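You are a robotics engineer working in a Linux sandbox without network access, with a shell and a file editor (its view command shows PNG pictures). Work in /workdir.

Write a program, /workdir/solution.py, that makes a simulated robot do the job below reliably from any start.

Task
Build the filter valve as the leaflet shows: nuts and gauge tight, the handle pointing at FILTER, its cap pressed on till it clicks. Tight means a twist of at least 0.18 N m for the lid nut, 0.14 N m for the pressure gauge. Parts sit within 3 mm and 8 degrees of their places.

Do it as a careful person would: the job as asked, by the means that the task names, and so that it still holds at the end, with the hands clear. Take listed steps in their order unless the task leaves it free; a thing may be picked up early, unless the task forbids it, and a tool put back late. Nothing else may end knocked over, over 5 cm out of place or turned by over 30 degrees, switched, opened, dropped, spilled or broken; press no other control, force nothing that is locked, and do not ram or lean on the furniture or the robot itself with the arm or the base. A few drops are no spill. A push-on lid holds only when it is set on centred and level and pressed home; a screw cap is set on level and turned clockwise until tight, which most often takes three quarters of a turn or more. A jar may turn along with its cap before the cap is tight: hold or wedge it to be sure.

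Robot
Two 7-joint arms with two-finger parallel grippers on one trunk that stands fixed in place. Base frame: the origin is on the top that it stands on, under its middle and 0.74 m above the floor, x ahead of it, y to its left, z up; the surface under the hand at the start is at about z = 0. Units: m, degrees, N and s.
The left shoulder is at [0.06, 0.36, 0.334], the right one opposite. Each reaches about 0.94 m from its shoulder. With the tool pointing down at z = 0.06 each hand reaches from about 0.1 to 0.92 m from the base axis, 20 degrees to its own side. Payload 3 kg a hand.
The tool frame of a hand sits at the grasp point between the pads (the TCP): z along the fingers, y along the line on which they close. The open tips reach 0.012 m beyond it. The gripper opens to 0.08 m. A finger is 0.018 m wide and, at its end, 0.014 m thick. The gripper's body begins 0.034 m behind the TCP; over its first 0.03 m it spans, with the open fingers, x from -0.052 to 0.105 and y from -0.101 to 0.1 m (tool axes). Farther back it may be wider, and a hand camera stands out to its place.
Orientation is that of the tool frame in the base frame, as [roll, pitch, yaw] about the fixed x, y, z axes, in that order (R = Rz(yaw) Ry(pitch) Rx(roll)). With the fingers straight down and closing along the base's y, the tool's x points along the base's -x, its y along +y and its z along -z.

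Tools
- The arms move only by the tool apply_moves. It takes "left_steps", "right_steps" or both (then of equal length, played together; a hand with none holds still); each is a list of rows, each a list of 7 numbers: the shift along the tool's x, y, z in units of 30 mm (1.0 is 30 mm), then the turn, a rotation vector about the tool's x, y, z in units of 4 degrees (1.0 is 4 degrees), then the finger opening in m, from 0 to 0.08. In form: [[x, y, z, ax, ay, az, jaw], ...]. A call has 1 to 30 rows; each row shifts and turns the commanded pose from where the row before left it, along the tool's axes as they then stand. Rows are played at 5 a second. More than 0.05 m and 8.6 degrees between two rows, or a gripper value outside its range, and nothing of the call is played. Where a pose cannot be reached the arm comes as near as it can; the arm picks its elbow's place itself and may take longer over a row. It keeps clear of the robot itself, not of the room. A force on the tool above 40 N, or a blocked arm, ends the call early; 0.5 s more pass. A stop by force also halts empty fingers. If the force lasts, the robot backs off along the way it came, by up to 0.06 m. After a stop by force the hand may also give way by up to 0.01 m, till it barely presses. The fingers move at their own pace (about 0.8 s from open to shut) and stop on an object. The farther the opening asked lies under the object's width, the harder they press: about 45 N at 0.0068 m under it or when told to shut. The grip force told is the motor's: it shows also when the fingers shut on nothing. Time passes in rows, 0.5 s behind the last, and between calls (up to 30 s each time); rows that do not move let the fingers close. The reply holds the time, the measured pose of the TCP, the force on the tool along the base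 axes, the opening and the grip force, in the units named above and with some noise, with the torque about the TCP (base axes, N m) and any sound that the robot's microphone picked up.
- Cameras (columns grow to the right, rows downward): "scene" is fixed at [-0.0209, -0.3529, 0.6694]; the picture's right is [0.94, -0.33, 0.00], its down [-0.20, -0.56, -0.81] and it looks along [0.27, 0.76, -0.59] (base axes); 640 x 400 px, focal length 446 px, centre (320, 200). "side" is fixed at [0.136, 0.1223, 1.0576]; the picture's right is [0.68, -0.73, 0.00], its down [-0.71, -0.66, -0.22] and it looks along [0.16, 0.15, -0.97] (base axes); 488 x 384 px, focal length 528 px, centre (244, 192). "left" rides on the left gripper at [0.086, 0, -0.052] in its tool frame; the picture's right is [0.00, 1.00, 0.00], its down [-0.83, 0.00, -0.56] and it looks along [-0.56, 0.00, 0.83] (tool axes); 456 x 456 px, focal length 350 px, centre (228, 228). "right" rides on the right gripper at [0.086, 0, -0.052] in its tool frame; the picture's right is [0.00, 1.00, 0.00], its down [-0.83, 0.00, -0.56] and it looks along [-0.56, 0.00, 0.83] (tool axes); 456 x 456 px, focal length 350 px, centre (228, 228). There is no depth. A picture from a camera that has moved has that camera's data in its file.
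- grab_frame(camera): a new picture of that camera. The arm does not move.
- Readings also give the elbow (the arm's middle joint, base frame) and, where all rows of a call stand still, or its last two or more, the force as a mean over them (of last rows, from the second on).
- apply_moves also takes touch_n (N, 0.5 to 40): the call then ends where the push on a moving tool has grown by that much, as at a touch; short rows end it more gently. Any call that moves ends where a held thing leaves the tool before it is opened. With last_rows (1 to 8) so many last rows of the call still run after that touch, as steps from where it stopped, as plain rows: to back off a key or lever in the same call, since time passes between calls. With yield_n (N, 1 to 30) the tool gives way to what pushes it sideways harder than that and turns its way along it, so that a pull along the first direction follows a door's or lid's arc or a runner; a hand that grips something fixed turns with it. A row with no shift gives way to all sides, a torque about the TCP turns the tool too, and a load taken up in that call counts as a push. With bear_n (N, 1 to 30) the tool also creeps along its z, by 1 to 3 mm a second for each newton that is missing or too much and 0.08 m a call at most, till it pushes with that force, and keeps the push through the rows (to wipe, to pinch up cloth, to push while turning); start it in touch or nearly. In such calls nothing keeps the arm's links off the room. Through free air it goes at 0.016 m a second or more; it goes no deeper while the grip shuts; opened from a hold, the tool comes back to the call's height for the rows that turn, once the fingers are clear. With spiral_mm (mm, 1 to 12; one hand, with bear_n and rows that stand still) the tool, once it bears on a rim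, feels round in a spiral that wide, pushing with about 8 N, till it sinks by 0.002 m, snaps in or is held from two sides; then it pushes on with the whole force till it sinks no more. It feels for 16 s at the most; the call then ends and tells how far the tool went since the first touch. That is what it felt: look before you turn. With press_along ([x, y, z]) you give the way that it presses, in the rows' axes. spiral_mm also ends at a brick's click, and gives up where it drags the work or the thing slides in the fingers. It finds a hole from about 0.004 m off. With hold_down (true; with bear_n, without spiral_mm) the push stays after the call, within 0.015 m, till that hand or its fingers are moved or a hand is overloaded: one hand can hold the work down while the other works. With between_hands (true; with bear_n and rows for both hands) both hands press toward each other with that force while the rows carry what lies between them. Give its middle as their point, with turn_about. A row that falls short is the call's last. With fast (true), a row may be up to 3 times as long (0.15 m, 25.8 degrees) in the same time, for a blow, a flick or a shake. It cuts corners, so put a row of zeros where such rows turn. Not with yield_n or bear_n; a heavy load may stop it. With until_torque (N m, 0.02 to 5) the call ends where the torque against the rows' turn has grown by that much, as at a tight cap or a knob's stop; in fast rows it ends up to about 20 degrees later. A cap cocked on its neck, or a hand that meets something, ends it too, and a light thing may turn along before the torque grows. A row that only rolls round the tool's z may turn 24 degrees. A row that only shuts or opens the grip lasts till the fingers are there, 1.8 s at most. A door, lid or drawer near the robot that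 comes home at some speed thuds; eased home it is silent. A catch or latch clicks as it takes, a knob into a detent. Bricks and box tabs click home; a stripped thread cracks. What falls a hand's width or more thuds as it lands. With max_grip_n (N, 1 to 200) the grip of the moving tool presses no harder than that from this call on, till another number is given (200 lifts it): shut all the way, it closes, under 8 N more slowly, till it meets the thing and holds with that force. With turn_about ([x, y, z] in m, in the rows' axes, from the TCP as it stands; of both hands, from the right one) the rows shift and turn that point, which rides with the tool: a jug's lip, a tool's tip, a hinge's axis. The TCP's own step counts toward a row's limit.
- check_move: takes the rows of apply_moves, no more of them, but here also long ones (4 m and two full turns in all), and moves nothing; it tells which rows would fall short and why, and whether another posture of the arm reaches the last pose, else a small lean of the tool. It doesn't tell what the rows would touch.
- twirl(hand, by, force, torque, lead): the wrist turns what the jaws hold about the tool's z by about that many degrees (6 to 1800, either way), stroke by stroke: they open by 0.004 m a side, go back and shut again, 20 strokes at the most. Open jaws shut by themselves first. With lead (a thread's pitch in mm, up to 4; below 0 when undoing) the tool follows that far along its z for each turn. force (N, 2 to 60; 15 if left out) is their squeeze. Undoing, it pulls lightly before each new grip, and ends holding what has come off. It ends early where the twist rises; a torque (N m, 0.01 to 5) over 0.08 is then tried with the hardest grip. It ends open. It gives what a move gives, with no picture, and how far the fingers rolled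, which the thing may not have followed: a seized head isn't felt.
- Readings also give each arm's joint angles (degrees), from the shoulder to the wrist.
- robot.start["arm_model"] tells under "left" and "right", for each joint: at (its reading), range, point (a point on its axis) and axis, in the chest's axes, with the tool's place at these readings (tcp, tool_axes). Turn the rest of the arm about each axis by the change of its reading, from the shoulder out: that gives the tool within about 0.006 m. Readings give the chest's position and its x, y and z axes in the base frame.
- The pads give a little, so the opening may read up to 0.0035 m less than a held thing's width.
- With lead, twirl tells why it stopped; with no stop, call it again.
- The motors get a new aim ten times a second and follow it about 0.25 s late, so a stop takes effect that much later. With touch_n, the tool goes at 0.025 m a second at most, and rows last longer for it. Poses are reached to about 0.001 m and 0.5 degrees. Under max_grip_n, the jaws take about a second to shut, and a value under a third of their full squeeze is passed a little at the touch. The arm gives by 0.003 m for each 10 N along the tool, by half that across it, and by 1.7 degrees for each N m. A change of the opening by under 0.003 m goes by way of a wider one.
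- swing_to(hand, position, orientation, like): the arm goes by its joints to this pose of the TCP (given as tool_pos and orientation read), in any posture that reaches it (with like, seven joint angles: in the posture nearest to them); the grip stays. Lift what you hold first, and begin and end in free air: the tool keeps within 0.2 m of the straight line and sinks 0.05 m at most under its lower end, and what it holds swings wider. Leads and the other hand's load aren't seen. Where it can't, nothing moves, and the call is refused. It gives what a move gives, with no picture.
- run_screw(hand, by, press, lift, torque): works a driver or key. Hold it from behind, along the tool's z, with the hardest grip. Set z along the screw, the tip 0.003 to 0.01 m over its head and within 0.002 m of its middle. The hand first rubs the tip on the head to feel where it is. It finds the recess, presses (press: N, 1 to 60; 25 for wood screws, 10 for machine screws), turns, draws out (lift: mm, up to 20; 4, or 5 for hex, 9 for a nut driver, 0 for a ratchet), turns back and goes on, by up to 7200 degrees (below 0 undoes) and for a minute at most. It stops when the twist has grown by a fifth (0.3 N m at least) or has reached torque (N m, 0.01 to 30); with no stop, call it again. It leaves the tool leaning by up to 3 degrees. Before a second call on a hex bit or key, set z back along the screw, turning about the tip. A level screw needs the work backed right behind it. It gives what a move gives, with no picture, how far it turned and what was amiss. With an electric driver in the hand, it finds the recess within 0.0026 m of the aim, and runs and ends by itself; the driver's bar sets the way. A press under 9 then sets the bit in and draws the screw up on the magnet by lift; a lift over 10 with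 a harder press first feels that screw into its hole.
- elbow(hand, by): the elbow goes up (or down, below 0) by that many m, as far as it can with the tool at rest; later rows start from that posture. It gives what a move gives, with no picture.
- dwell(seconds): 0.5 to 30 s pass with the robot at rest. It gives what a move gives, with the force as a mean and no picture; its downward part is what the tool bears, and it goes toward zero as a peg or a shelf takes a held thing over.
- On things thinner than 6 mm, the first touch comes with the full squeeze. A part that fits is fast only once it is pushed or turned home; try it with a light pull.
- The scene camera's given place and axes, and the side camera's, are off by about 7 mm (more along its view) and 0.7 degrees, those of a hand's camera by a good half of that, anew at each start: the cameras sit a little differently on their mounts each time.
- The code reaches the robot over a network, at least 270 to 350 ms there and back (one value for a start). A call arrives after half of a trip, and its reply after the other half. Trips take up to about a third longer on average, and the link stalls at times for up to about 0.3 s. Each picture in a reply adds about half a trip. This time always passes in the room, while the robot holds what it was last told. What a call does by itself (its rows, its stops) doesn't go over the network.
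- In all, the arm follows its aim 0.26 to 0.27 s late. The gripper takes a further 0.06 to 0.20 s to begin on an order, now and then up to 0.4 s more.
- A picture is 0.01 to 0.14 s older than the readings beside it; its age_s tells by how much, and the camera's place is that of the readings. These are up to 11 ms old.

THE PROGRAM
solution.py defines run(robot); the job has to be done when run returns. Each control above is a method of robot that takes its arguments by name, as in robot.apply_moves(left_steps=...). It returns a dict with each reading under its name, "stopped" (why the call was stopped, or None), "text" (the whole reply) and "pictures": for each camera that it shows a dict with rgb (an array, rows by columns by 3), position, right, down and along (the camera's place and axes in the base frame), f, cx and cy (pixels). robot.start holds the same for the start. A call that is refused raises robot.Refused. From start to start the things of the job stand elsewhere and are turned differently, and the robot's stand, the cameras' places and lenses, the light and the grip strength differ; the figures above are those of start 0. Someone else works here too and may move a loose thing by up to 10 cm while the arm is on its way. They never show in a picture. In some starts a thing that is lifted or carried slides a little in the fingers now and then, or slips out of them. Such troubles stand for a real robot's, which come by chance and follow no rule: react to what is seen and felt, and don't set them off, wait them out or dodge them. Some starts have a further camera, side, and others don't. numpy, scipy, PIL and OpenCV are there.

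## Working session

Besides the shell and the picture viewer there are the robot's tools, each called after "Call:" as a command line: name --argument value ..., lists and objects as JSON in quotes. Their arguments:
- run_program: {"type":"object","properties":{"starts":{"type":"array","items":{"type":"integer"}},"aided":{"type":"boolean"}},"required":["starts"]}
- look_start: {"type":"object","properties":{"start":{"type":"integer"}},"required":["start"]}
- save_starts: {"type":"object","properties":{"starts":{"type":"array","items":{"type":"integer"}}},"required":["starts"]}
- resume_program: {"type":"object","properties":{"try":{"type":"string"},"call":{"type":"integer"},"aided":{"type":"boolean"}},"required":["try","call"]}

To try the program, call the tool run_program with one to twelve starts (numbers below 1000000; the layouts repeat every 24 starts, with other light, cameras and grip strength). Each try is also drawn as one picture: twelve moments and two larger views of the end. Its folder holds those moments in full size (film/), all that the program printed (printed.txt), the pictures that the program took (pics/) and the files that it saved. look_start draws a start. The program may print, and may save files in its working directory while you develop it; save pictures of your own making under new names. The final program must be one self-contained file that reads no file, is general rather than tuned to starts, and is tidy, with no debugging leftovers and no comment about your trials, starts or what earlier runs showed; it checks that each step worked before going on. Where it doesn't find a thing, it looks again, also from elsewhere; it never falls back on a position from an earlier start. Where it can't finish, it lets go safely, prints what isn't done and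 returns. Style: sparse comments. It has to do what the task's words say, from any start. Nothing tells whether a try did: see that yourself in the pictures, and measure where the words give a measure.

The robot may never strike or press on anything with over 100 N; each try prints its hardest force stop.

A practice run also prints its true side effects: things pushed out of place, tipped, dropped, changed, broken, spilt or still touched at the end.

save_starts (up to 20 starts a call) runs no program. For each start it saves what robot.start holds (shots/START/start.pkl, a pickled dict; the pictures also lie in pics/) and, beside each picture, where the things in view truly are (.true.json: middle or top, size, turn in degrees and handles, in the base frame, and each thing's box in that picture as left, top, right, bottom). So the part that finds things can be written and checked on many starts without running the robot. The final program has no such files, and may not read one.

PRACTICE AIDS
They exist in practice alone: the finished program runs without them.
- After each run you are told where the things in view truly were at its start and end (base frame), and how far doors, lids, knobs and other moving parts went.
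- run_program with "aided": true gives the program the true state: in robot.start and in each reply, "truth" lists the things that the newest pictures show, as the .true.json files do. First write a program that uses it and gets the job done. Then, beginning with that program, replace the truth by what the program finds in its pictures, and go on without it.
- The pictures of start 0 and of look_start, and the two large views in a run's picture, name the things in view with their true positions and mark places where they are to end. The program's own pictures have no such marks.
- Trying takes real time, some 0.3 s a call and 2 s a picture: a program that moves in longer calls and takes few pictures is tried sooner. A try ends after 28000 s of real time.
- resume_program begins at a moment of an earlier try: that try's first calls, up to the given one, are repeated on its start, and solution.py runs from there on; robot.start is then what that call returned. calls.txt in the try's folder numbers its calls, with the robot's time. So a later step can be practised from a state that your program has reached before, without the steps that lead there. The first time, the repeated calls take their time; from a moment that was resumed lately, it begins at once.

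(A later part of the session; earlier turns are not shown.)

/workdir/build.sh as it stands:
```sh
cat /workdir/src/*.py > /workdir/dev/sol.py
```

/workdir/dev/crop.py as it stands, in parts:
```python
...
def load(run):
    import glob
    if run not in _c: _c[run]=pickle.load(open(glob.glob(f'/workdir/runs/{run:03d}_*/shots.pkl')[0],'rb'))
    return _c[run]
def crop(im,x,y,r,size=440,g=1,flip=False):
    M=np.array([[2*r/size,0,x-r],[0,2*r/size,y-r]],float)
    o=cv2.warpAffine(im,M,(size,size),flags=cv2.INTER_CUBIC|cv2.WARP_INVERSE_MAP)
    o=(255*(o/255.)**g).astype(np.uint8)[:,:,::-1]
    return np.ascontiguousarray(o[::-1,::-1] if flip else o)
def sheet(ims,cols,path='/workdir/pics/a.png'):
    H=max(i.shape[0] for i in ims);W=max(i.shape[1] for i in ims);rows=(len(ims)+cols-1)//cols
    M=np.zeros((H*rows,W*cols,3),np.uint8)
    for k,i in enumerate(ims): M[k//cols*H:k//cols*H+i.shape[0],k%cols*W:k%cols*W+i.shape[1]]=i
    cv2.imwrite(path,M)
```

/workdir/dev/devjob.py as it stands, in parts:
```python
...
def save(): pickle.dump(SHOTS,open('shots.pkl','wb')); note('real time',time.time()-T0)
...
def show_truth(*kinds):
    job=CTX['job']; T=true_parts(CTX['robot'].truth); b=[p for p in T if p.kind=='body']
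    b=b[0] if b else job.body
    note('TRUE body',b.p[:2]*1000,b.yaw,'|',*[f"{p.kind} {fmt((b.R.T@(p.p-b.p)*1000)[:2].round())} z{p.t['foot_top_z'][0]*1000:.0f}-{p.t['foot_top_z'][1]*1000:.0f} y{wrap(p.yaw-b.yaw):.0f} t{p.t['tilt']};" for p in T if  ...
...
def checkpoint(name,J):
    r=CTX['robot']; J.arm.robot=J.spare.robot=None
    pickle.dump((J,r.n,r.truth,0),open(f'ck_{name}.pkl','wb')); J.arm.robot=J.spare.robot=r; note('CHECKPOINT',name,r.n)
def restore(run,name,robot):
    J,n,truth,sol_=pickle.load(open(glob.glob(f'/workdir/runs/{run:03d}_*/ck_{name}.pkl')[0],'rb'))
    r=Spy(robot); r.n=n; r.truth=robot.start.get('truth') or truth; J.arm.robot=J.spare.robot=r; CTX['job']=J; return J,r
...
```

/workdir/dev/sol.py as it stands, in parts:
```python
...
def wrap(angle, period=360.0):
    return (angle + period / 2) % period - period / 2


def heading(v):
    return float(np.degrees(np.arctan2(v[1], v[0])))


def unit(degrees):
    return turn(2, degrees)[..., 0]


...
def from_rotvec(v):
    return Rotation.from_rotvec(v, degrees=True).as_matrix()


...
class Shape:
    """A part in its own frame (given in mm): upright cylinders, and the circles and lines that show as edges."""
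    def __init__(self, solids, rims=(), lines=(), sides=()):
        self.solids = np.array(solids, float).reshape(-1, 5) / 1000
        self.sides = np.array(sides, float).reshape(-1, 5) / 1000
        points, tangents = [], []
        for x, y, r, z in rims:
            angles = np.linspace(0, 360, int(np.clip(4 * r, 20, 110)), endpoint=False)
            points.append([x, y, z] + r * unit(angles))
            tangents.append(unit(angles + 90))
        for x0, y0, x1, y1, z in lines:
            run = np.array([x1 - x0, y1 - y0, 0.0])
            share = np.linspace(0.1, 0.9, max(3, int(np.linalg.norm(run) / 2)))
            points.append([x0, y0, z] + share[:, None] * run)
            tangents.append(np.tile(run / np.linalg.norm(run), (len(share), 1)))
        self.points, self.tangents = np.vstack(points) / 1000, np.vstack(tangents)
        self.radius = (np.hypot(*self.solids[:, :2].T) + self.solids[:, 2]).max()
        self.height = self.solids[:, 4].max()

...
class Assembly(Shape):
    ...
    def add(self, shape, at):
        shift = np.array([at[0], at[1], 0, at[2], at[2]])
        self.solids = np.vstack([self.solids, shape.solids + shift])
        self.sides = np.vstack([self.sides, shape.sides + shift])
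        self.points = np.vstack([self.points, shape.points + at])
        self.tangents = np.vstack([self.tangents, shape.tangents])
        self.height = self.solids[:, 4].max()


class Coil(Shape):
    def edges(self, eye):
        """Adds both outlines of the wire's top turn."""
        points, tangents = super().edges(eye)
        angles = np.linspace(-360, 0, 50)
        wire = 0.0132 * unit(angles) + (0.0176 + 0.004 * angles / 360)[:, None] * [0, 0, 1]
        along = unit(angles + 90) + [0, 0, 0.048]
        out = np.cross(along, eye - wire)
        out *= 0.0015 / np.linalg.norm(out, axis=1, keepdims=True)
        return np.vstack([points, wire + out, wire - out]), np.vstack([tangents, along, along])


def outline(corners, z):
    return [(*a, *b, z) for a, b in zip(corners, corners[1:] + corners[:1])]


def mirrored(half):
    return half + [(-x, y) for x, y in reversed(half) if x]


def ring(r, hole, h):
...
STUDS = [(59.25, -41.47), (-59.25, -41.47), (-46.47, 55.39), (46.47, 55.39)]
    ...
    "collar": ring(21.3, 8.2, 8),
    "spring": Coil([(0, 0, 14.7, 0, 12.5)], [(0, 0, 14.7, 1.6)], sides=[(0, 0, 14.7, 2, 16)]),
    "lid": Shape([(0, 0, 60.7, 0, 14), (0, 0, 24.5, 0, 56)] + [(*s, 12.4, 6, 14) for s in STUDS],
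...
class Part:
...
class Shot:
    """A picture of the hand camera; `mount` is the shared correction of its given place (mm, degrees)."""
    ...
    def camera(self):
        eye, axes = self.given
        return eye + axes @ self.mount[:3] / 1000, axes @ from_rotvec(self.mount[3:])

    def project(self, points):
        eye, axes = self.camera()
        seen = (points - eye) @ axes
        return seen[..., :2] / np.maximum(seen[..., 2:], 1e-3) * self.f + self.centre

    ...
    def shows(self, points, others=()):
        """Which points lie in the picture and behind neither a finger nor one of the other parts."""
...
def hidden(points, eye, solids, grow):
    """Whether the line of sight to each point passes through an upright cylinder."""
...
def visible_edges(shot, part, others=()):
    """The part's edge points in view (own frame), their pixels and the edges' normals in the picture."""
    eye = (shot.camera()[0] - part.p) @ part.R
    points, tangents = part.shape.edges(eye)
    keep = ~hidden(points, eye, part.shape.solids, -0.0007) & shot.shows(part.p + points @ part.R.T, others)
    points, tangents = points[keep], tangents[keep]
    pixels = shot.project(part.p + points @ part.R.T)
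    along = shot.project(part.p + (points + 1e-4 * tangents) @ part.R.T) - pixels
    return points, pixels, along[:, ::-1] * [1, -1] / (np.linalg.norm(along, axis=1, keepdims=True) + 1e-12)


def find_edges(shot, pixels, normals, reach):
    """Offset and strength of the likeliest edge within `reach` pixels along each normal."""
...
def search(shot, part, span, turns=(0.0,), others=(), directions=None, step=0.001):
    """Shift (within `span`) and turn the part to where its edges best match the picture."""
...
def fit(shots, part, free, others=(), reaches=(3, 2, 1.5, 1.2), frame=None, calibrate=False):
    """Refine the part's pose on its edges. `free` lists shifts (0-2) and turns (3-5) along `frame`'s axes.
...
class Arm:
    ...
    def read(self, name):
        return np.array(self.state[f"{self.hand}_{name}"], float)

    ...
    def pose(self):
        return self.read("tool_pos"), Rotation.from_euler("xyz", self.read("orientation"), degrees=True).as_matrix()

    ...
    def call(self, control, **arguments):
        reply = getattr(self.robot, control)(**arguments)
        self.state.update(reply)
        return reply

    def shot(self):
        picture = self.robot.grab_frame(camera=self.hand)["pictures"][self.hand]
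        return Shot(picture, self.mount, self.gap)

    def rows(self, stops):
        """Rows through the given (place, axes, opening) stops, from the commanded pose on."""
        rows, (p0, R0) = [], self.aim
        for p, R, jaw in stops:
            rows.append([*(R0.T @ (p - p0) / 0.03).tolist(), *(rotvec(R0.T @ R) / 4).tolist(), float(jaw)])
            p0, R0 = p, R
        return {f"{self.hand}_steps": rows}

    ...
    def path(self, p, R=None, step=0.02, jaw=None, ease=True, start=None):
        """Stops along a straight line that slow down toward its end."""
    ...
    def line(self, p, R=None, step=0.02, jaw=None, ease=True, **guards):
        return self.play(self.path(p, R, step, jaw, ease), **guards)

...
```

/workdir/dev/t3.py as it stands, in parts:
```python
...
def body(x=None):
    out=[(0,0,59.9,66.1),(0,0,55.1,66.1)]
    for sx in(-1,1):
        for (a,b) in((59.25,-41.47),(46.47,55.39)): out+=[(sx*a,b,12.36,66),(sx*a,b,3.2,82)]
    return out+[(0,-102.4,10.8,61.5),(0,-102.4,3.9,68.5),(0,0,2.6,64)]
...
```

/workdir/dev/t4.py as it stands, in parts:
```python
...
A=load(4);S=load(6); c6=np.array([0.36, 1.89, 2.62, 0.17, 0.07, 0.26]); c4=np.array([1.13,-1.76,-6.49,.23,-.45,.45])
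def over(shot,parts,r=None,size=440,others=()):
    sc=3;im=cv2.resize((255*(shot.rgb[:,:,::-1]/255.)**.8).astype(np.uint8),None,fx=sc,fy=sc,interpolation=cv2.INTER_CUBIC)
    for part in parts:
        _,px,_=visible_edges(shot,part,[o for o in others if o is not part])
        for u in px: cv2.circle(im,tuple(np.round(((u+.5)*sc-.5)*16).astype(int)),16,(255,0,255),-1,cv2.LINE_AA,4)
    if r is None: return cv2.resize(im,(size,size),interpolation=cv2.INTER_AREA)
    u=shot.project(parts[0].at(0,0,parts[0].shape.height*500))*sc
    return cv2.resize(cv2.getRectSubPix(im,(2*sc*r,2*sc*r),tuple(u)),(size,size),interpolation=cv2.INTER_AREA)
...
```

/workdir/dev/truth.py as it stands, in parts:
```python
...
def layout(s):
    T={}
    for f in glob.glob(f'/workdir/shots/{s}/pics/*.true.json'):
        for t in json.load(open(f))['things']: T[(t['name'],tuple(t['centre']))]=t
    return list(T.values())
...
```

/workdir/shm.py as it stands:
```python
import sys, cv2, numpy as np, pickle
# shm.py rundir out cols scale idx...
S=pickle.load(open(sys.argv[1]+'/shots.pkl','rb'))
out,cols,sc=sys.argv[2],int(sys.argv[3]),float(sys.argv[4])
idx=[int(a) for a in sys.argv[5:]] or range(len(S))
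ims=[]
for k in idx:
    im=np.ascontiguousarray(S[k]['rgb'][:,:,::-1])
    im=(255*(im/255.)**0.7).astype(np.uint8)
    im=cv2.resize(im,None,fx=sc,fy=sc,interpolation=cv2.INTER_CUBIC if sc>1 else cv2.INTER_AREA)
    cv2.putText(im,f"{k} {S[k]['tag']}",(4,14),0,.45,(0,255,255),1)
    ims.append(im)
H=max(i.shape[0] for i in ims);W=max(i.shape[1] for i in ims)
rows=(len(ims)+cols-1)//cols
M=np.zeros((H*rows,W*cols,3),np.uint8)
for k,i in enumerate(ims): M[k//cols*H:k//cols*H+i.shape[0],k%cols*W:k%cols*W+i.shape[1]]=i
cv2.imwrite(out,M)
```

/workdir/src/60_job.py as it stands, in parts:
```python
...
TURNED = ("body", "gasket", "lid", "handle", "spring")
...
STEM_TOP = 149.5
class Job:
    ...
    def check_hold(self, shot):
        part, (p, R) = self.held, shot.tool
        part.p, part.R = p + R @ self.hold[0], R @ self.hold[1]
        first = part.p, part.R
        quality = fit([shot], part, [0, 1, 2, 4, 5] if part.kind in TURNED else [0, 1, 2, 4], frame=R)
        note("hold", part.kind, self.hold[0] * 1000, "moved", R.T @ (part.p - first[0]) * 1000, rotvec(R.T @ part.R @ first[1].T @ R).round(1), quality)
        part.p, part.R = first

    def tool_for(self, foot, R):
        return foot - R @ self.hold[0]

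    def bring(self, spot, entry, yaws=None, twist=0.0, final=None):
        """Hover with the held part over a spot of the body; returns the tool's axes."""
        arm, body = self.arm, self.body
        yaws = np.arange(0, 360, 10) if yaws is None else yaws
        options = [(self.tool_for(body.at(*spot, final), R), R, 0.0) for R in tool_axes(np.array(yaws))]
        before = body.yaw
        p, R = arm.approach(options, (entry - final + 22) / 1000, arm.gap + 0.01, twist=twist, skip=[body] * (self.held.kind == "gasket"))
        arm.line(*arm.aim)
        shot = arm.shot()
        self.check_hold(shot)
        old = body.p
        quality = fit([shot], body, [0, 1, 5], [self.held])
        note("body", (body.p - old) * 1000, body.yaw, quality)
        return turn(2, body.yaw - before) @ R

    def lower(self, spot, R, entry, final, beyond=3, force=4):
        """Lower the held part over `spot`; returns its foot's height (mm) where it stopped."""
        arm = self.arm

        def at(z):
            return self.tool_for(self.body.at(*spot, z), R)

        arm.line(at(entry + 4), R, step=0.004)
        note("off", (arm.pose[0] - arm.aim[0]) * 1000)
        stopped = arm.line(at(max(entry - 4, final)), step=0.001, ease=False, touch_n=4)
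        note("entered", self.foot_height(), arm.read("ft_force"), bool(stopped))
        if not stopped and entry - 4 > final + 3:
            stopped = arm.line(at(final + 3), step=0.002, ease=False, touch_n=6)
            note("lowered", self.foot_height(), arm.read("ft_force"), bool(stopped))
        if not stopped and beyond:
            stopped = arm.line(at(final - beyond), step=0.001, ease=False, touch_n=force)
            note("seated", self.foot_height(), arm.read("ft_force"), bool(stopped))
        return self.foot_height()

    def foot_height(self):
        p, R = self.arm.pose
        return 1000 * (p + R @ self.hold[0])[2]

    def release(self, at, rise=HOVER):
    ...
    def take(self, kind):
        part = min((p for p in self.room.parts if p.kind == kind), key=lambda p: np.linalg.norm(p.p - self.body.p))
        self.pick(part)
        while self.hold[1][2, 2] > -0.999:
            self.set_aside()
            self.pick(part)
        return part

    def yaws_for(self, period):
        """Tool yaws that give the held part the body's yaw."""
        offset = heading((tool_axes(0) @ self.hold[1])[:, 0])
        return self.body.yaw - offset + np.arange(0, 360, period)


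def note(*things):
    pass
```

View /workdir/pics/a.png

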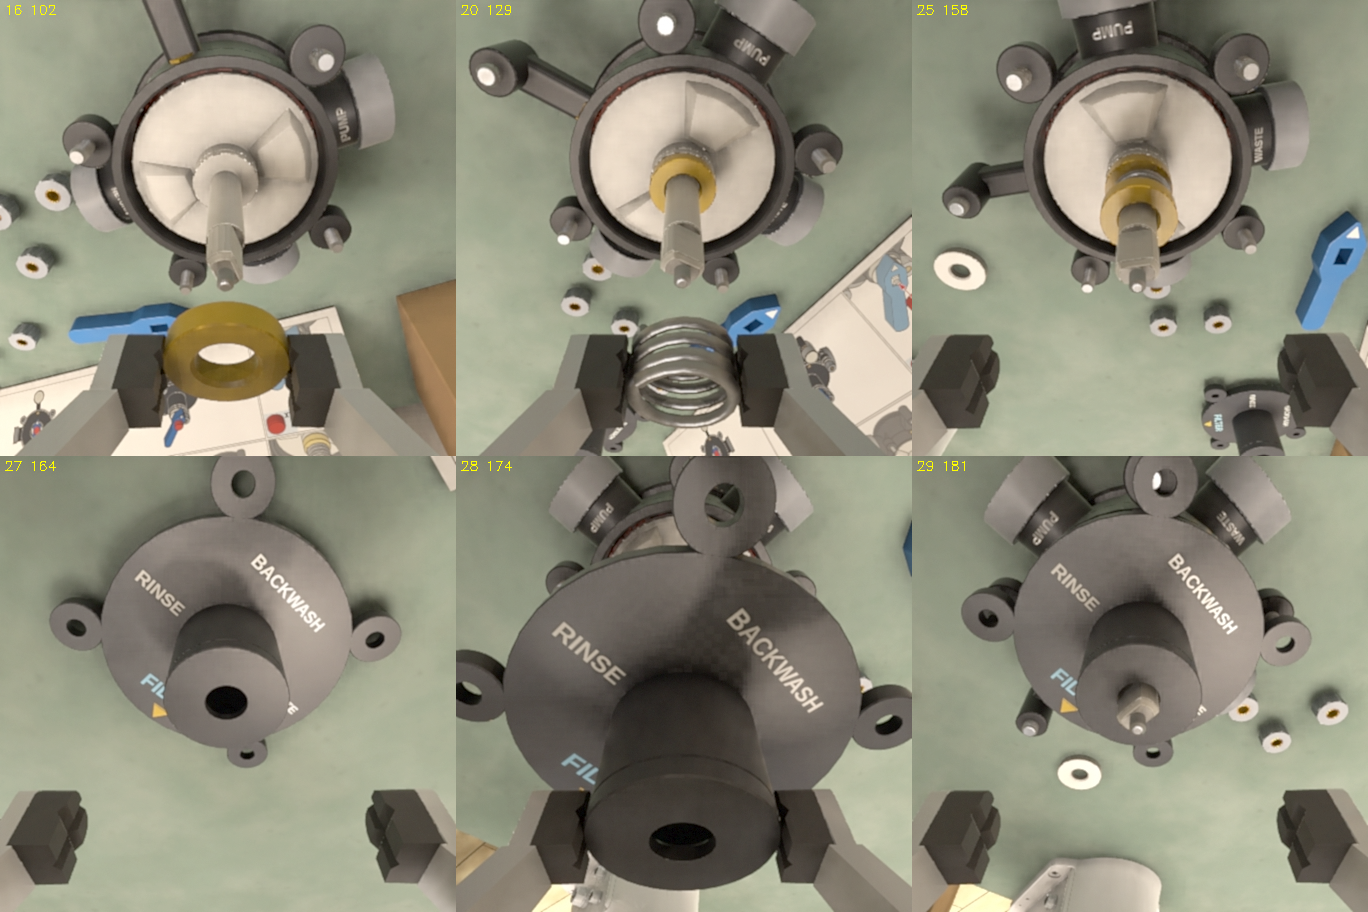

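```bash
cd /workdir && python - <<'E'
s=open('src/60_job.py').read()
a=s.index('    def lower(self'); b=s.index('    def foot_height')
s=s[:a]+'''    def lower(self, spot, R, gates, final, press=4.0):
        """Lower the held part over `spot`, slowly at the heights where it has to enter; returns its foot's height."""
        arm, lag = self.arm, np.zeros(3)
        stages = [(gates[0] + 12, 3), (gates[0] + 4, 2)]
        for gate in gates:
            stages += [(gate + 3, 3), (gate - 3, 1)]
        stages += [(final + 2.5, 3), (final - 3, 1)] if press else [(final, 3)]
        for z, step in stages:
            if self.foot_height() < z + 2:
                continue
            goal = self.tool_for(self.body.at(*spot, z), R)
            guard = {"touch_n": press if z < final else 5} if z < gates[0] + 4 else {}
            stopped = arm.line(goal - lag, R, step=step / 1000, ease=False, **guard)
            note("  down", z, self.foot_height(), ((arm.pose[0] - goal) * 1000)[:2].round(1), arm.read("ft_force"), arm.read("moment"), bool(stopped))
            if stopped:
                break
            lag = (arm.pose[0] - arm.aim[0]) * [1, 1, 0]
        return self.foot_height()

    def feel_in(self, width=3, force=8):
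        arm = self.arm
        reply = arm.call("apply_moves", **arm.rows([(*arm.aim, arm.jaw)] * 2), bear_n=force, spiral_mm=width)
        arm.aim = arm.pose[0], arm.aim[1]
        note("felt", self.foot_height(), reply["text"][:110], reply["text"][110:220])
        return self.foot_height()

'''+s[b:]
s=s.replace('''        old = body.p
        quality = fit([shot], body, [0, 1, 5], [self.held])
        note("body", (body.p - old) * 1000, body.yaw, quality)
''','''        old = body.p, body.R
        quality = fit([shot], body, [0, 1, 5], [self.held])
        note("body", (body.p - old[0]) * 1000, body.yaw, quality)
        if self.held.kind == "lid":
            body.p, body.R = old
''')
s=s.replace('''        quality = fit([shot], part, [0, 1, 2, 4, 5] if part.kind in TURNED else [0, 1, 2, 4], frame=R)
''','''        quality = fit([shot], part, [0, 1, 5] if part.kind in TURNED else [0, 1], frame=R)
''').replace('''        part.p, part.R = first
''','''        self.hold = R.T @ (part.p - p), R.T @ part.R
''')
open('src/60_job.py','w').write(s)
E
sh build.sh
cat > solution.py <<'E'
import sys; sys.path.insert(0,'/workdir/dev')
from devjob import *
def run(robot):
    J,r=restore(16,'seat2',robot); A=J.arm; B=J.body
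    try:
        fit([A.shot()],B,[0,1,5]); show_truth('rotor','seat','spring','gasket')
        take(J,'lid'); R=J.bring((0,0),STEM_TOP,J.yaws_for(360),final=66); z=J.lower((0,0),R,[104,76],66,10)
        if z>69: J.feel_in()
        J.release((0,0,66)); show_truth('rotor','seat','spring','lid'); checkpoint('lid',J)
        take(J,'nut'); R=J.bring(STUDS[0],82,twist=45,final=76); checkpoint('nut',J); z=J.lower(STUDS[0],R,[82],76,4); A.shot(); show_truth('nut'); checkpoint('nut2',J)
    except Trouble as e: note('TROUBLE',str(e))
    finally: save()
E
```

```text
(no output)
```

Call:
resume_program --try "016_start14" --call 158 --aided true

```text
start 14: the program ran to its end; ended at 380 s after 50 calls; force stops 0; side effects: valve nut is still touched; picture: runs/017_start14/film.png
truly, at the start (base frame, m): filter valve body middle [0.371, 0.62, 0.041], turned -90.0 degrees; spider gasket middle [0.282, 0.43, 0.009], turned -174.0 degrees; valve rotor middle [0.255, 0.183, 0.05], turned 174.0 degrees; spring seat middle [0.522, 0.638, 0.004], turned 91.0 degrees; spring seat middle [0.26, 0.785, 0.004], turned 72.0 degrees; valve spring middle [0.335, 0.288, 0.01], turned -97.0 degrees; valve lid middle [0.459, 0.255, 0.028], turned -90.0 degrees; thrust collar middle [0.21, 0.532, 0.004], turned 80.0 degrees; valve handle middle [0.519, 0.475, 0.009], turned 168.0 degrees; lid nut middle [0.372, 0.44, 0.008], turned -92.0 degrees; lid nut middle [0.498, 0.367, 0.008], turned -63.0 degrees; lid nut middle [0.373, 0.491, 0.008], turned -103.0 degrees; lid nut middle [0.423, 0.435, 0.008], turned -94.0 degrees; stem cap middle [0.172, 0.708, 0.006], turned -95.0 degrees; pressure gauge middle [0.382, 0.821, 0.015], turned 6.0 degrees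; carton of backwash hose middle [0.655, 0.0, 0.04], turned -92.0 degrees
truly, at the end (base frame, m): filter valve body middle [0.371, 0.618, 0.041], turned -92.0 degrees; spider gasket middle [0.38, 0.618, 0.053], turned 52.0 degrees; valve rotor middle [0.38, 0.618, 0.099], turned 88.0 degrees; spring seat middle [0.38, 0.617, 0.077], turned 50.0 degrees; spring seat middle [0.38, 0.617, 0.104], turned 2.0 degrees; valve spring middle [0.38, 0.615, 0.09], turned 171.0 degrees; valve lid middle [0.384, 0.617, 0.088], turned -92.0 degrees; thrust collar middle [0.21, 0.532, 0.004], turned 80.0 degrees; valve handle middle [0.519, 0.475, 0.009], turned 168.0 degrees; lid nut middle [0.373, 0.441, 0.067], turned -92.0 degrees; lid nut middle [0.498, 0.367, 0.008], turned -63.0 degrees; lid nut middle [0.306, 0.476, 0.008], turned -102.0 degrees; lid nut middle [0.423, 0.435, 0.008], turned -94.0 degrees; stem cap middle [0.172, 0.708, 0.006], turned -95.0 degrees; pressure gauge middle [0.382, 0.821, 0.015], turned 6.0 degrees; filter valve leaflet middle [0.664, 0.45, 0.133], turned -90.0 degrees
```

```bash
cd /workdir && cat runs/017*/log.txt | grep -v refused; python shm.py runs/017_start14 pics/a.png 3 1 3 4 5 6 7
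```

```text
#159/0 TRUE body [380.5 620.0] -90.0 | gasket [-0 -1.0] z44-61 y144 t0; rotor [-0 -1.0] z49-150 y-180 t0; seat [-0 -1.0] z73-81 y142 t0; seat [-0 -1.0] z100-108 y93 t0; spring [2.0 1.0] z81-100 y-97 t0;
#165/2 located lid [0.455 0.254 0] -90.2 0.735 tilt 0
#168/2 gripped 0.0505 [22.3] [1.1 -0.6 1.4]
#175/3 hold lid [0.0252 5.99e-15 55.0] moved [0.734 -0.209 4.73e-15] [-0 -0 0.1] 0.403
#175/3 body [-0.617 -0.446 0] -89.8 0.887
#176/3   down 116 116.4 [0.4 0.4] [0.5 1.1 -1.9] [-0.03 0 0.02] False
#177/3   down 108 108.8 [0.5 0.1] [-0.3 0.5 -1.2] [-0.03 -0.02 0] False
#178/3   down 101 101.9 [-0 -0.2] [-0.3 0.5 -0.7] [0.03 0.01 -0.03] False
#179/3   down 79 78.6 [-0.6 0.2] [2.1 1.0 0] [0 -0.03 0.03] False
#180/3   down 73 75.7 [-0.2 -0.2] [0.3 -0.1 0.2] [0.01 -0.13 -0.02] True
#181/3    >> the left tool went since the first touch [0.0006, -0.0016, -0.0154]
#181/3 felt 60.2 clock: 333.7
left_tool_pos: [0.3803, 0.6176, 0.1152]
left_orientation: [-180.0, 1.6, 46.9]
left_ft_force: [-0. 1, -0.1, 0.9]
left_mean force: [-0.61, 0.6, 4.41]
left_moment: [0.06, 0.02, 0.02]
left_finger_gap: 0.0499
left
#185/4 body [-0.0686 0.23 0] -90.9 0.264
#185/4 TRUE body [380.5 617.7] -92.0 | rotor [-0 -1.0] z49-150 y-180 t0; seat [1.0 -0] z73-81 y142 t0; seat [1.0 -0] z100-108 y94 t0; spring [3.0 -0] z81-100 y-97 t0; lid [1.0 0] z60-116 y0 t0;
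#185/4 CHECKPOINT lid 185
#194/6 located nut [0.37 0.504 0] -103.0 0.109 tilt 10.0
#197/6 gripped 0.0001 [17.1] [-0.4 -0.2 0]
#198/6 LOST nut
#204/8 located nut [0.372 0.44 0] -92.0 0.656 tilt 0
#207/8 gripped 0.0244 [21.5] [-0.3 -0.5 -0.1]
#208/8 TROUBLE no way for the arm to get there
#208/8 real time 378.4
```

View /workdir/pics/a.png

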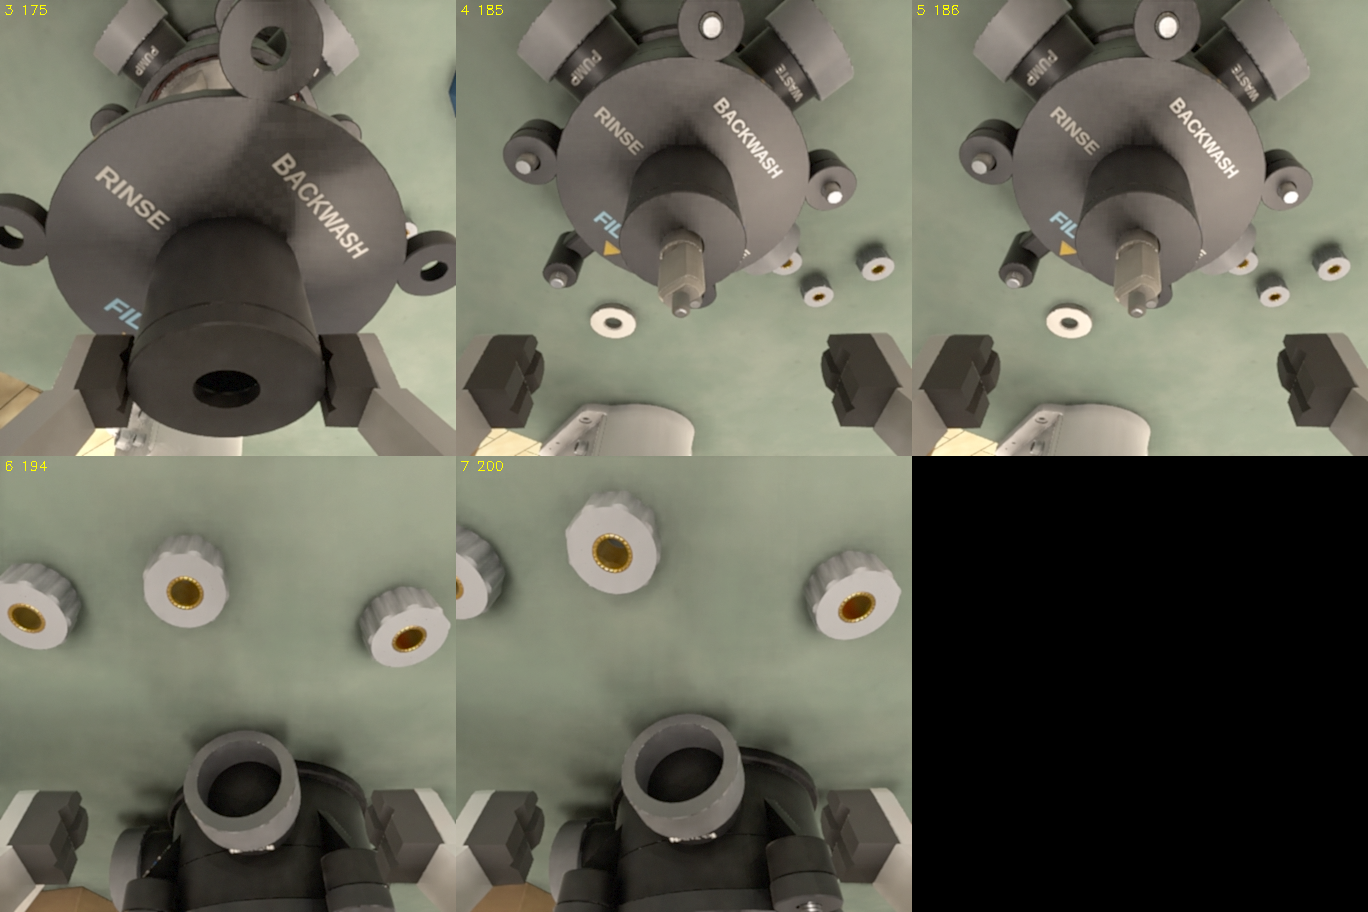

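```bash
cd /workdir/dev && cat > t8.py <<'E'
from t4 import *
S=load(16); c=np.array([0.52,1.8,2.8,0.144,-0.0204,0.463]); ims=[]
np.set_printoptions(precision=2,suppress=True)
for kind,i,h,yaw,r in [('gasket',7,18.9,None,215),('lid',28,55.6,-90,228),('seat',16,14.2,0,90),('seat',24,13.3,0,90),('spring',20,15,0,90),('rotor',11,87.8,90,200)]:
    sh=Shot(S[i],c,S[i]['gap']); p,R=sh.tool; part=Part(kind,p,yaw if yaw is not None else 54); part.p=p+R[:,2]*h/1e3
    t=[t for t in S[i]['truth'] if kind in t['name'].split()[-1] and t['centre'][2]>.09][0]; print(kind,t['centre'],t['yaw'],t['foot_top_z'],t['tilt'],'tool',p*1e3)
    s=search(sh,part,.003,np.arange(-10,11,1) if kind in('gasket','lid') else np.arange(0,360,15) if kind=='spring' else (0,),step=.0005)
    q=fit([sh],part,[0,1,5] if kind in TURNED else [0,1],frame=R); print('   ',R.T@(part.p-p)*1e3,round(part.yaw,2),round(s,2),round(q,2))
    ims.append(over(sh,[part],r,size=520))
    q=fit([sh],part,[0,1,2,5] if kind in TURNED else [0,1,2],frame=R); print('   ',R.T@(part.p-p)*1e3,round(part.yaw,2),round(s,2),round(q,2))
sheet(ims,3)
E
python t8.py
```

```text
gasket [0.381, 0.62, 0.112] 55.0 [0.104, 0.121] 0 tool [380.78 618.92 122.76]
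    [ 0.62 -0.16 18.9 ] 54.42 0.3 0.54
    [ 0.9  -0.21 18.39] 54.72 0.3 0.61
lid [0.385, 0.619, 0.199] -93.0 [0.171, 0.227] 0 tool [380.71 618.9  227.35]
    [ 1.08 -0.2  55.59] -93.54 0.29 0.59
    [ 0.53 -0.2  55.92] -93.33 0.29 0.63
seat [0.38, 0.62, 0.176] 54.0 [0.172, 0.18] 0 tool [381.01 619.9  185.8 ]
    [-0.66 -0.61 14.2 ] 0.0 0.23 0.51
    [-1.55 -0.32 14.82] 0.0 0.23 0.5
seat [0.38, 0.62, 0.176] 3.0 [0.172, 0.18] 0 tool [380.35 618.81 185.22]
    [-0.15 -0.25 13.3 ] 0.0 0.22 0.29
    [-1.21 -0.27 14.36] 0.0 0.22 0.53
spring [0.381, 0.618, 0.181] 173.0 [0.172, 0.191] 0 tool [380.95 619.26 187.08]
    [-3.15 -0.24 14.99] 155.52 0.26 0.53
    [-4.53 -0.03 15.96] 156.56 0.26 0.54
rotor [0.38, 0.62, 0.154] 90.0 [0.103, 0.204] 0 tool [380.19 620.07 191.34]
    [ 0.12 -0.16 87.78] 90.0 0.29 0.56
    [ 0.09 -0.16 87.85] 90.0 0.29 0.58
```

View /workdir/pics/a.png

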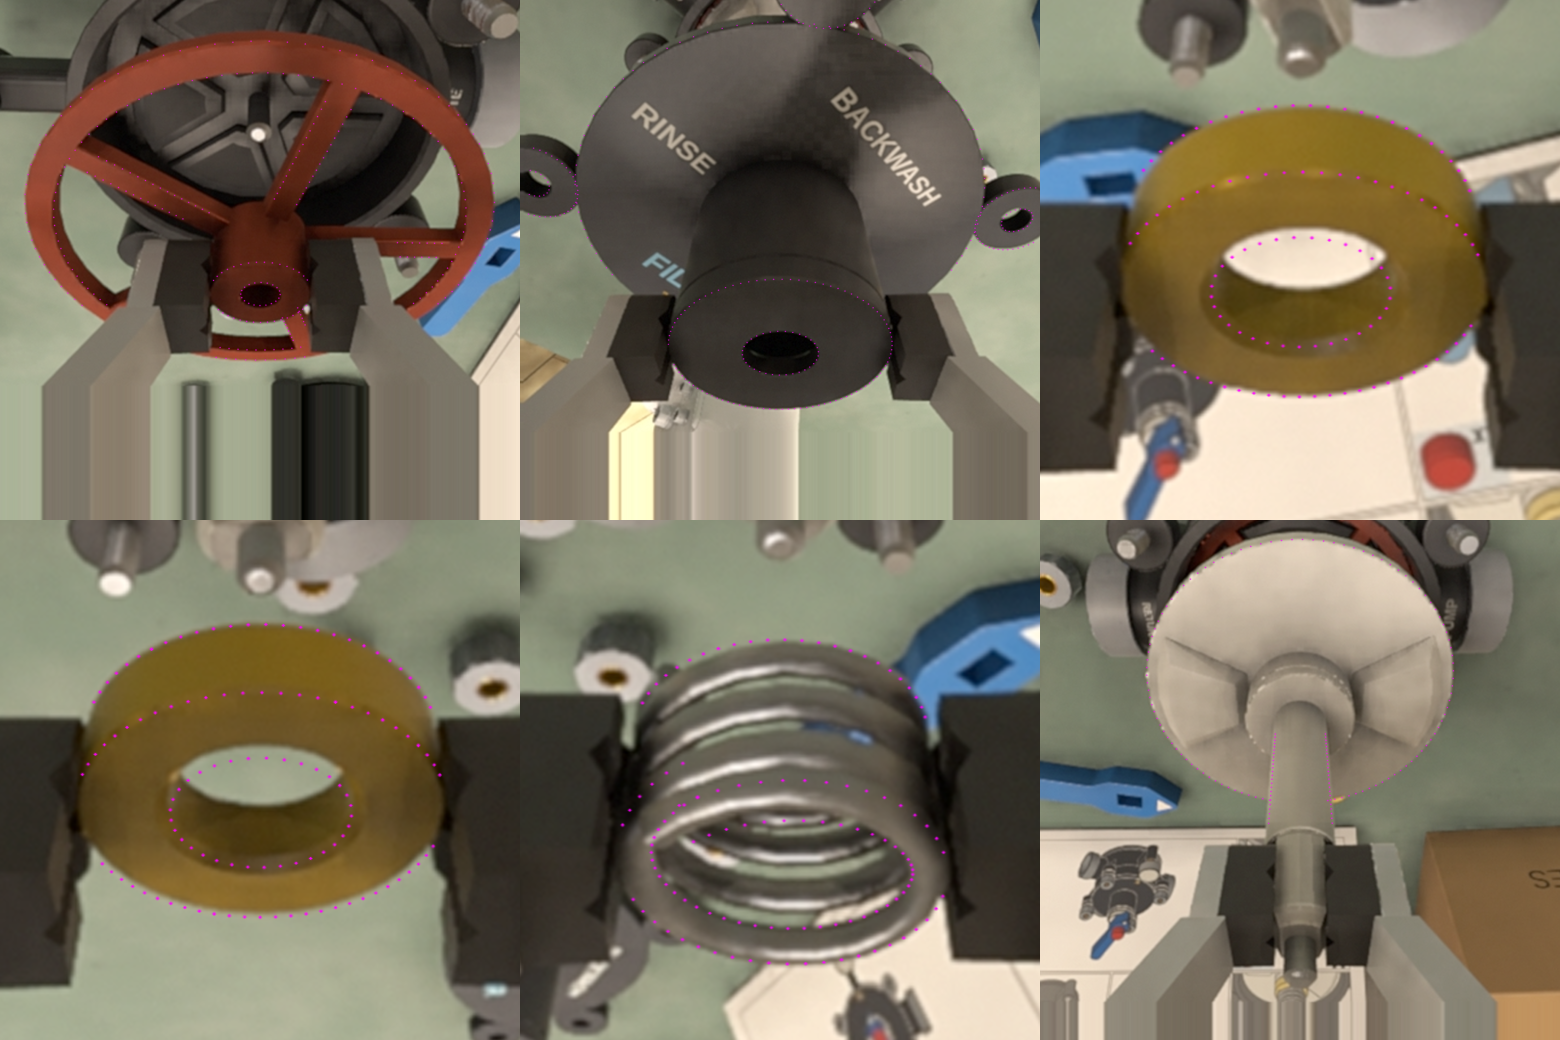

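```bash
cd /workdir/dev && cat > t9.py <<'E'
from t4 import *
S=load(16); A=load(4); S7=load(17)
def cr(pic,c,p,r):
    sh=Shot(pic,c,.08); u=sh.project(np.array(p)); return crop(pic['rgb'],u[0],u[1],r,400,.8)
c=np.array([0.52,1.8,2.8,0.144,-0.0204,0.463])
sheet([cr(S[19],c,(.335,.288,.01),55),cr(S[20],c,(.381,.619,.181),80),cr(A[13],c4,(.331,.008,.01),55),cr(A[14],c4,(.331,.008,.01),55),cr(S[21],c,(.381,.619,.11),90),cr(S[23],c,(.26,.785,.004),55),cr(S7[8],c,(.372,.44,.008),55),cr(S7[4],c,(.38,.618,.135),60)],4)
E
python t9.py
```

```text
(no output)
```

View /workdir/pics/a.png

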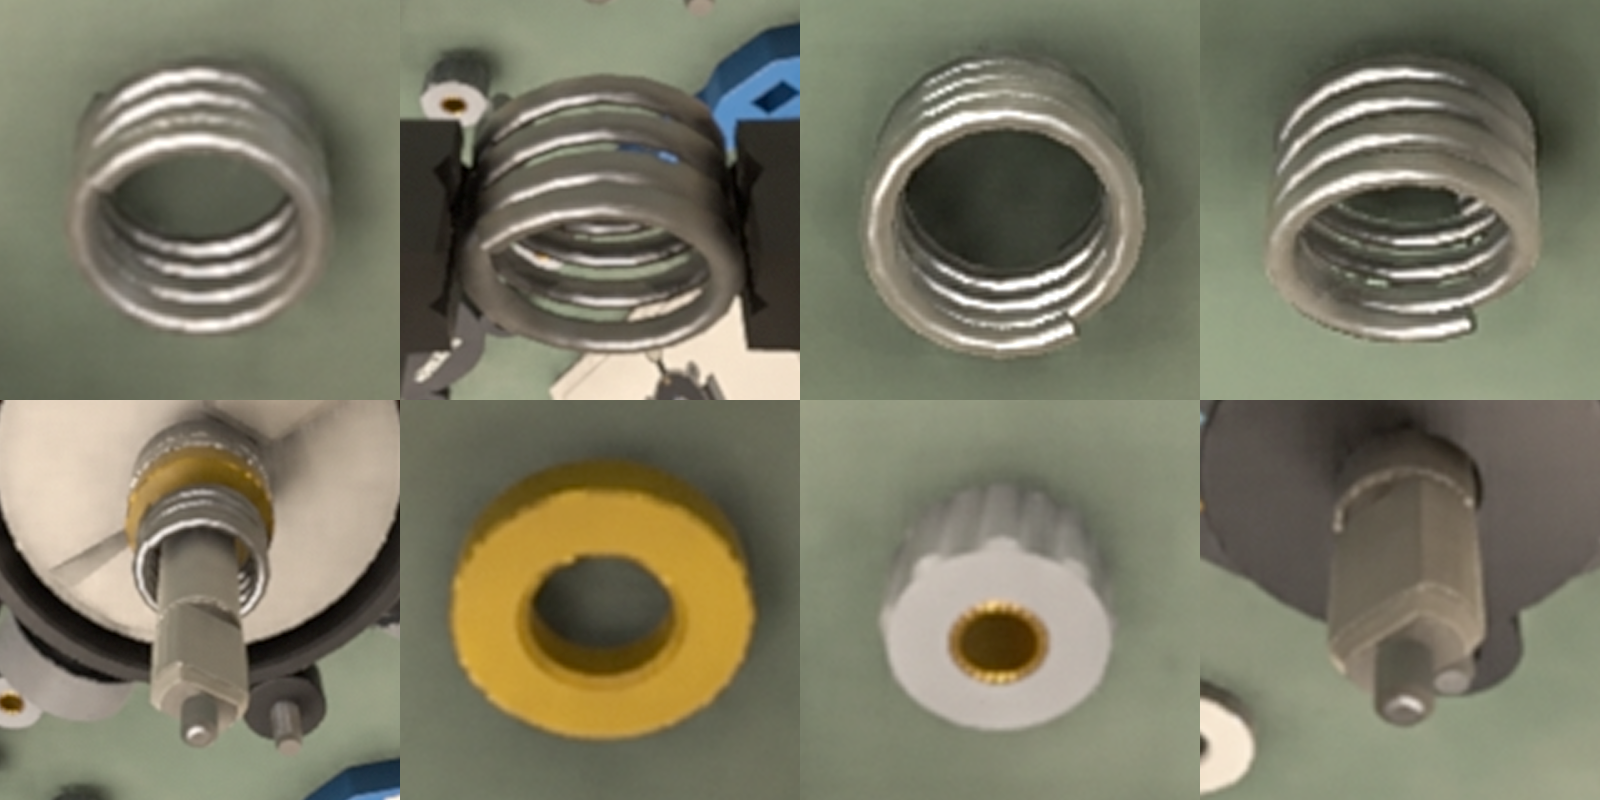

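```bash
cd /workdir && python - <<'E'
s=open('src/20_parts.py').read()
a=s.index('class Coil(Shape):'); b=s.index('def outline(')
s=s[:a]+'''class Coil(Shape):
    def __init__(self, r, wire, pitch, top, turns):
        super().__init__([(0, 0, r + wire, 0, top + wire)], [(0, 0, r, 0)])
        self.wire, self.angles = wire / 1000, np.linspace(-360 * turns, 0, int(60 * turns))
        self.middle = (r * unit(self.angles) + (top + pitch * self.angles / 360)[:, None] * [0, 0, 1]) / 1000
        self.along = unit(self.angles + 90) + [0, 0, pitch / (2 * np.pi * r)]
        self.opaque = np.zeros((0, 5))

    def edges(self, eye):
        """The outlines of the wire's end turns, where they stand against the background."""
        out = np.cross(self.along, eye - self.middle)
        out *= self.wire / np.linalg.norm(out, axis=1, keepdims=True)
        facing = unit(self.angles) @ unit(heading(eye))
        top, bottom = self.angles > -355, self.angles < self.angles[0] + 355
        outer, inner = (top & (facing < 0.2)) | (bottom & (facing > 0.2)), top & (facing > 0.3)
        return (np.vstack([(self.middle + out)[outer], (self.middle - out)[inner]]),
                np.vstack([self.along[outer], self.along[inner]]))


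'''+s[b:]
s=s.replace('Coil([(0, 0, 14.7, 0, 12.5)], [(0, 0, 14.7, 1.6)], sides=[(0, 0, 14.7, 2, 16)])','Coil(13.0, 1.6, 4.4, 17.4, 3.5)')
s=s.replace('''        self.solids = np.array(solids, float).reshape(-1, 5) / 1000
''','''        self.solids = self.opaque = np.array(solids, float).reshape(-1, 5) / 1000
''').replace("        self.solids = np.vstack([self.solids, shape.solids + shift])","        self.solids = self.opaque = np.vstack([self.solids, shape.solids + shift])")
s=s.replace('''        self.sides = np.vstack([self.sides, shape.sides + shift])
        self.points = np.vstack([self.points, shape.points + at])
        self.tangents = np.vstack([self.tangents, shape.tangents])
''','''        self.sides = np.vstack([self.sides, shape.sides + shift])
        self.points = np.vstack([self.points, shape.points + at])
        self.tangents = np.vstack([self.tangents, shape.tangents])
''')
open('src/20_parts.py','w').write(s)
s=open('src/30_vision.py').read()
s=s.replace("keep = ~hidden(points, eye, part.shape.solids, -0.0007)","keep = ~hidden(points, eye, part.shape.opaque, -0.0007)")
open('src/30_vision.py','w').write(s)
E
sh build.sh; cd dev; cat > mfit.py <<'E'
from t4 import *
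import sol
np.set_printoptions(precision=2,suppress=True,linewidth=160)
def mfit(kind,build,x0,views,r=60,free=(0,1),steps=None):
    """views: (shot, p, yaw)"""
    x=np.array(x0,float); parts=[]
    for sh,p,yaw in views:
        q=Part(kind,p,yaw); q.p=np.array(p,float); q.shape=build(*x); search(sh,q,.003,step=.0005); parts.append(q)
    n=len(x); F=len(free)
    for reach in (4,3,3,2,2,1.5,1.5,1.2):
        rows=[];rhs=[];W=[]
        for k,((sh,_,_),q) in enumerate(zip(views,parts)):
            q.shape=build(*x); eye=(sh.camera()[0]-q.p)@q.R
            pts,tan=q.shape.edges(eye); keep=~hidden(pts,eye,q.shape.opaque,-.0007)&sh.shows(q.p+pts@q.R.T)
            _,px,nr=visible_edges(sh,q); off,st=find_edges(sh,px,nr,reach)
            Jm=np.zeros((len(px),n+F*len(views)))
            for i in range(n):
                y=x.copy(); y[i]+=1e-4; p2=build(*y).edges(eye)[0]
                if len(p2)==len(pts): Jm[:,i]=((sh.project(q.p+p2[keep]@q.R.T)-px)*nr).sum(1)/1e-4
            for j,f in enumerate(free):
                d=np.zeros(6); d[f]=1e-3
                Jm[:,n+F*k+j]=((sh.project(q.p+d[:3]/1e3+pts[keep]@(from_rotvec(d[3:])@q.R).T)-px)*nr).sum(1)/1e-3
            rows.append(Jm); rhs.append(off); W.append(np.clip((st-.012)/.035,0,1))
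        Jm=np.vstack(rows); b=np.concatenate(rhs); W=np.concatenate(W); mv=np.zeros(Jm.shape[1])
        for _ in range(5):
            w=W/(1+((b-Jm@mv)/(reach/3))**2); mv=np.linalg.solve(Jm.T@(w[:,None]*Jm)+.3*np.eye(len(mv)),Jm.T@(w*b))
        x+=mv[:n]
        for k,q in enumerate(parts):
            d=np.zeros(6); d[list(free)]=mv[n+F*k:n+F*k+F]; q.p=q.p+d[:3]/1e3; q.R=from_rotvec(d[3:])@q.R
    print(kind,x)
    ims=[]
    for (sh,p,yaw),q in zip(views,parts):
        q.shape=build(*x); ql=fit([sh],q,free); print('   ',(q.p-p)*1e3,round(wrap(q.yaw-yaw),1),round(ql,2)); ims.append(over(sh,[q],r,size=390))
    return ims
E
cat > t9.py <<'E'
from mfit import *
S=load(16); A=load(4); S7=load(17); c=np.array([0.52,1.8,2.8,0.144,-0.0204,0.463])
sh=lambda S,i,c=c:Shot(S[i],c,S[i].get('gap',.08))
y0=[t['yaw'] for t in layout(0) if t['name']=='valve spring'][0]
V=[(sh(S,19),(.335,.288,0),-97),(sh(S,20),(.381,.6192,.1721),173),(sh(A,13,c4),(.331,.008,0),y0),(sh(A,14,c4),(.331,.008,0),y0)]
ims=[]
for dy in (0,):
    ims+=mfit('spring',lambda r,w,p,t:Coil(r,w,p,t,3.5),[13,1.6,4.4,17.4],[(a,b,y+dy) for a,b,y in V],80)
V=[(sh(S,14),(.522,.638,0),0),(sh(S,23),(.26,.785,0),0),(sh(S,16),(.381,.6199,.1716),0),(sh(S,24),(.3803,.6188,.1719),0)]
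ims+=mfit('seat',lambda r0,z0,r1,z1,r2,z2,r3,z3:Shape([(0,0,16.6,0,7.5)],[(0,0,r0,z0),(0,0,r1,z1),(0,0,r2,z2)]),[17,.3,17,8,9.6,8,8.4,.3],V,80)
sheet(ims,4)
E
python t9.py
```

```text
spring [12.33  1.13  4.1  21.53]
    [-1.91 -1.61  0.  ] 0.0 0.7
    [-3.59  3.41  0.  ] 0.0 0.51
    [-1.77  0.71  0.  ] 0.0 0.74
    [-2.99  3.4   0.  ] 0.0 0.64
seat [16.75  1.49 16.94  8.51  9.64  8.88  8.4   0.3 ]
    [-0.66 -0.41  0.  ] 0.0 0.77
    [0.01 0.2  0.  ] 0.0 0.88
    [-0.88  0.08  0.  ] 0.0 0.71
    [0.09 1.74 0.  ] 0.0 0.74
```

View /workdir/pics/a.png

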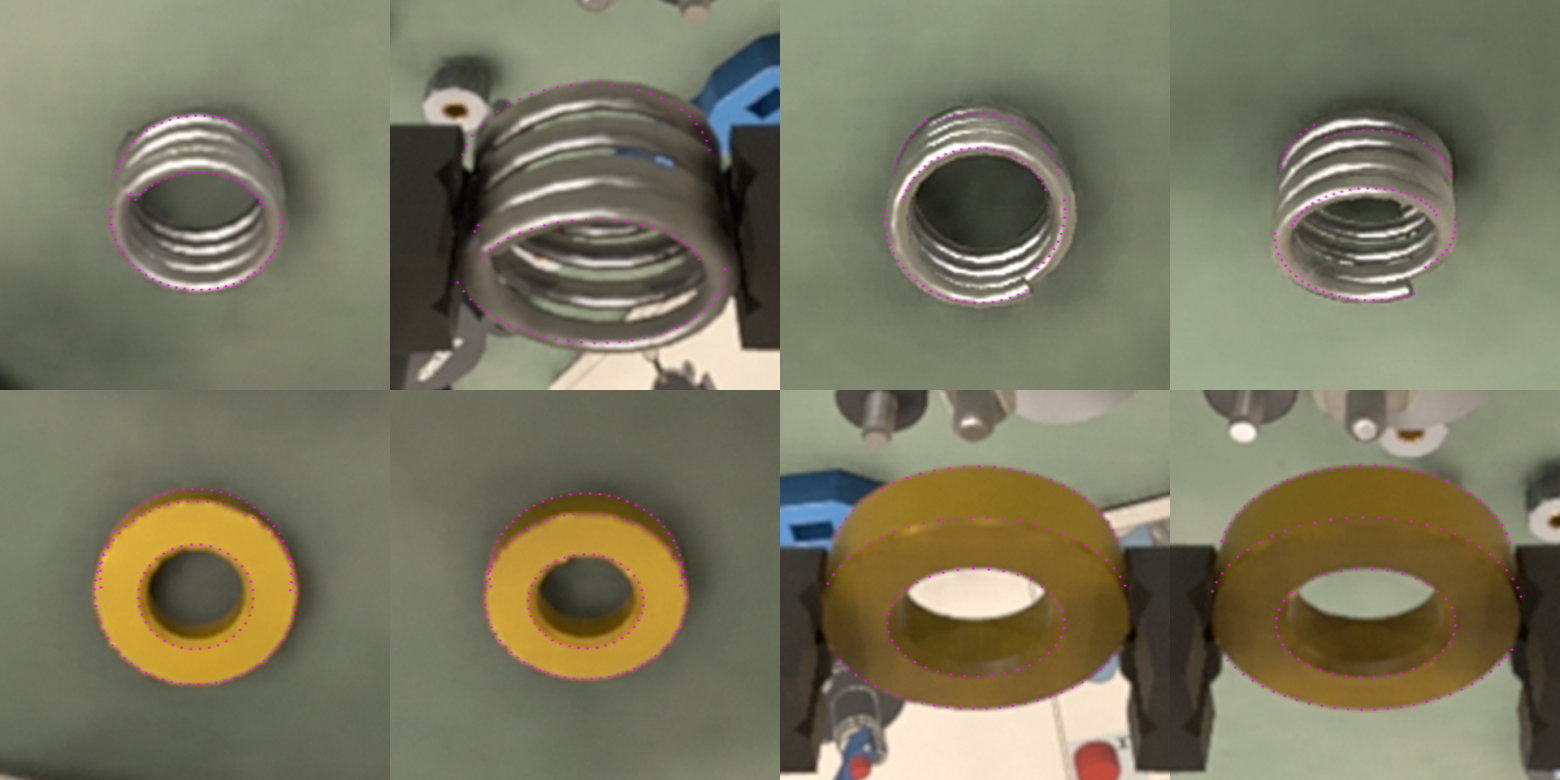

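```bash
cd /workdir/dev && cat > t9.py <<'E'
from mfit import *
S=load(16); A=load(4); S7=load(17); c=np.array([0.52,1.8,2.8,0.144,-0.0204,0.463])
sh=lambda S,i,c=c:Shot(S[i],c,S[i].get('gap',.08))
y0=[t['yaw'] for t in layout(0) if t['name']=='valve spring'][0]
V=[(sh(S,19),(.335,.288,0),-97),(sh(S,20),(.381,.6192,.1721),173),(sh(A,13,c4),(.331,.008,0),y0),(sh(A,14,c4),(.331,.008,0),y0)]
ims=[]
for s,p,y in V:
    q=Part('spring',p,y); q.p=np.array(p); q.shape=Coil(13.1,1.6,3.95,17.4,4); ims.append(over(s,[q],70,size=390))
for s,p,y in V:
    q=Part('spring',p,0); q.p=np.array(p); q.shape=Coil(13.1,1.6,3.95,17.4,4); sc=search(s,q,.006,np.arange(0,360,30),step=.0007); ql=fit([s],q,[0,1],reaches=(1.5,1.2)); print((q.p-p)*1e3,wrap(q.yaw-y),sc,ql);ims.append(over(s,[q],70,size=390))
sheet(ims,4)
E
python t9.py
```

```text
[-0.26 -0.69  0.  ] 7.0 0.3207365 0.5707564949989319
[ 0.19 -0.91  0.  ] 37.0 0.28083548 0.44948285818099976
[ 0.36 -0.27  0.  ] -175.0 0.36094025 0.7635820508003235
[ 0.82 -0.37  0.  ] -115.00000000000001 0.32133737 0.6104171872138977
```

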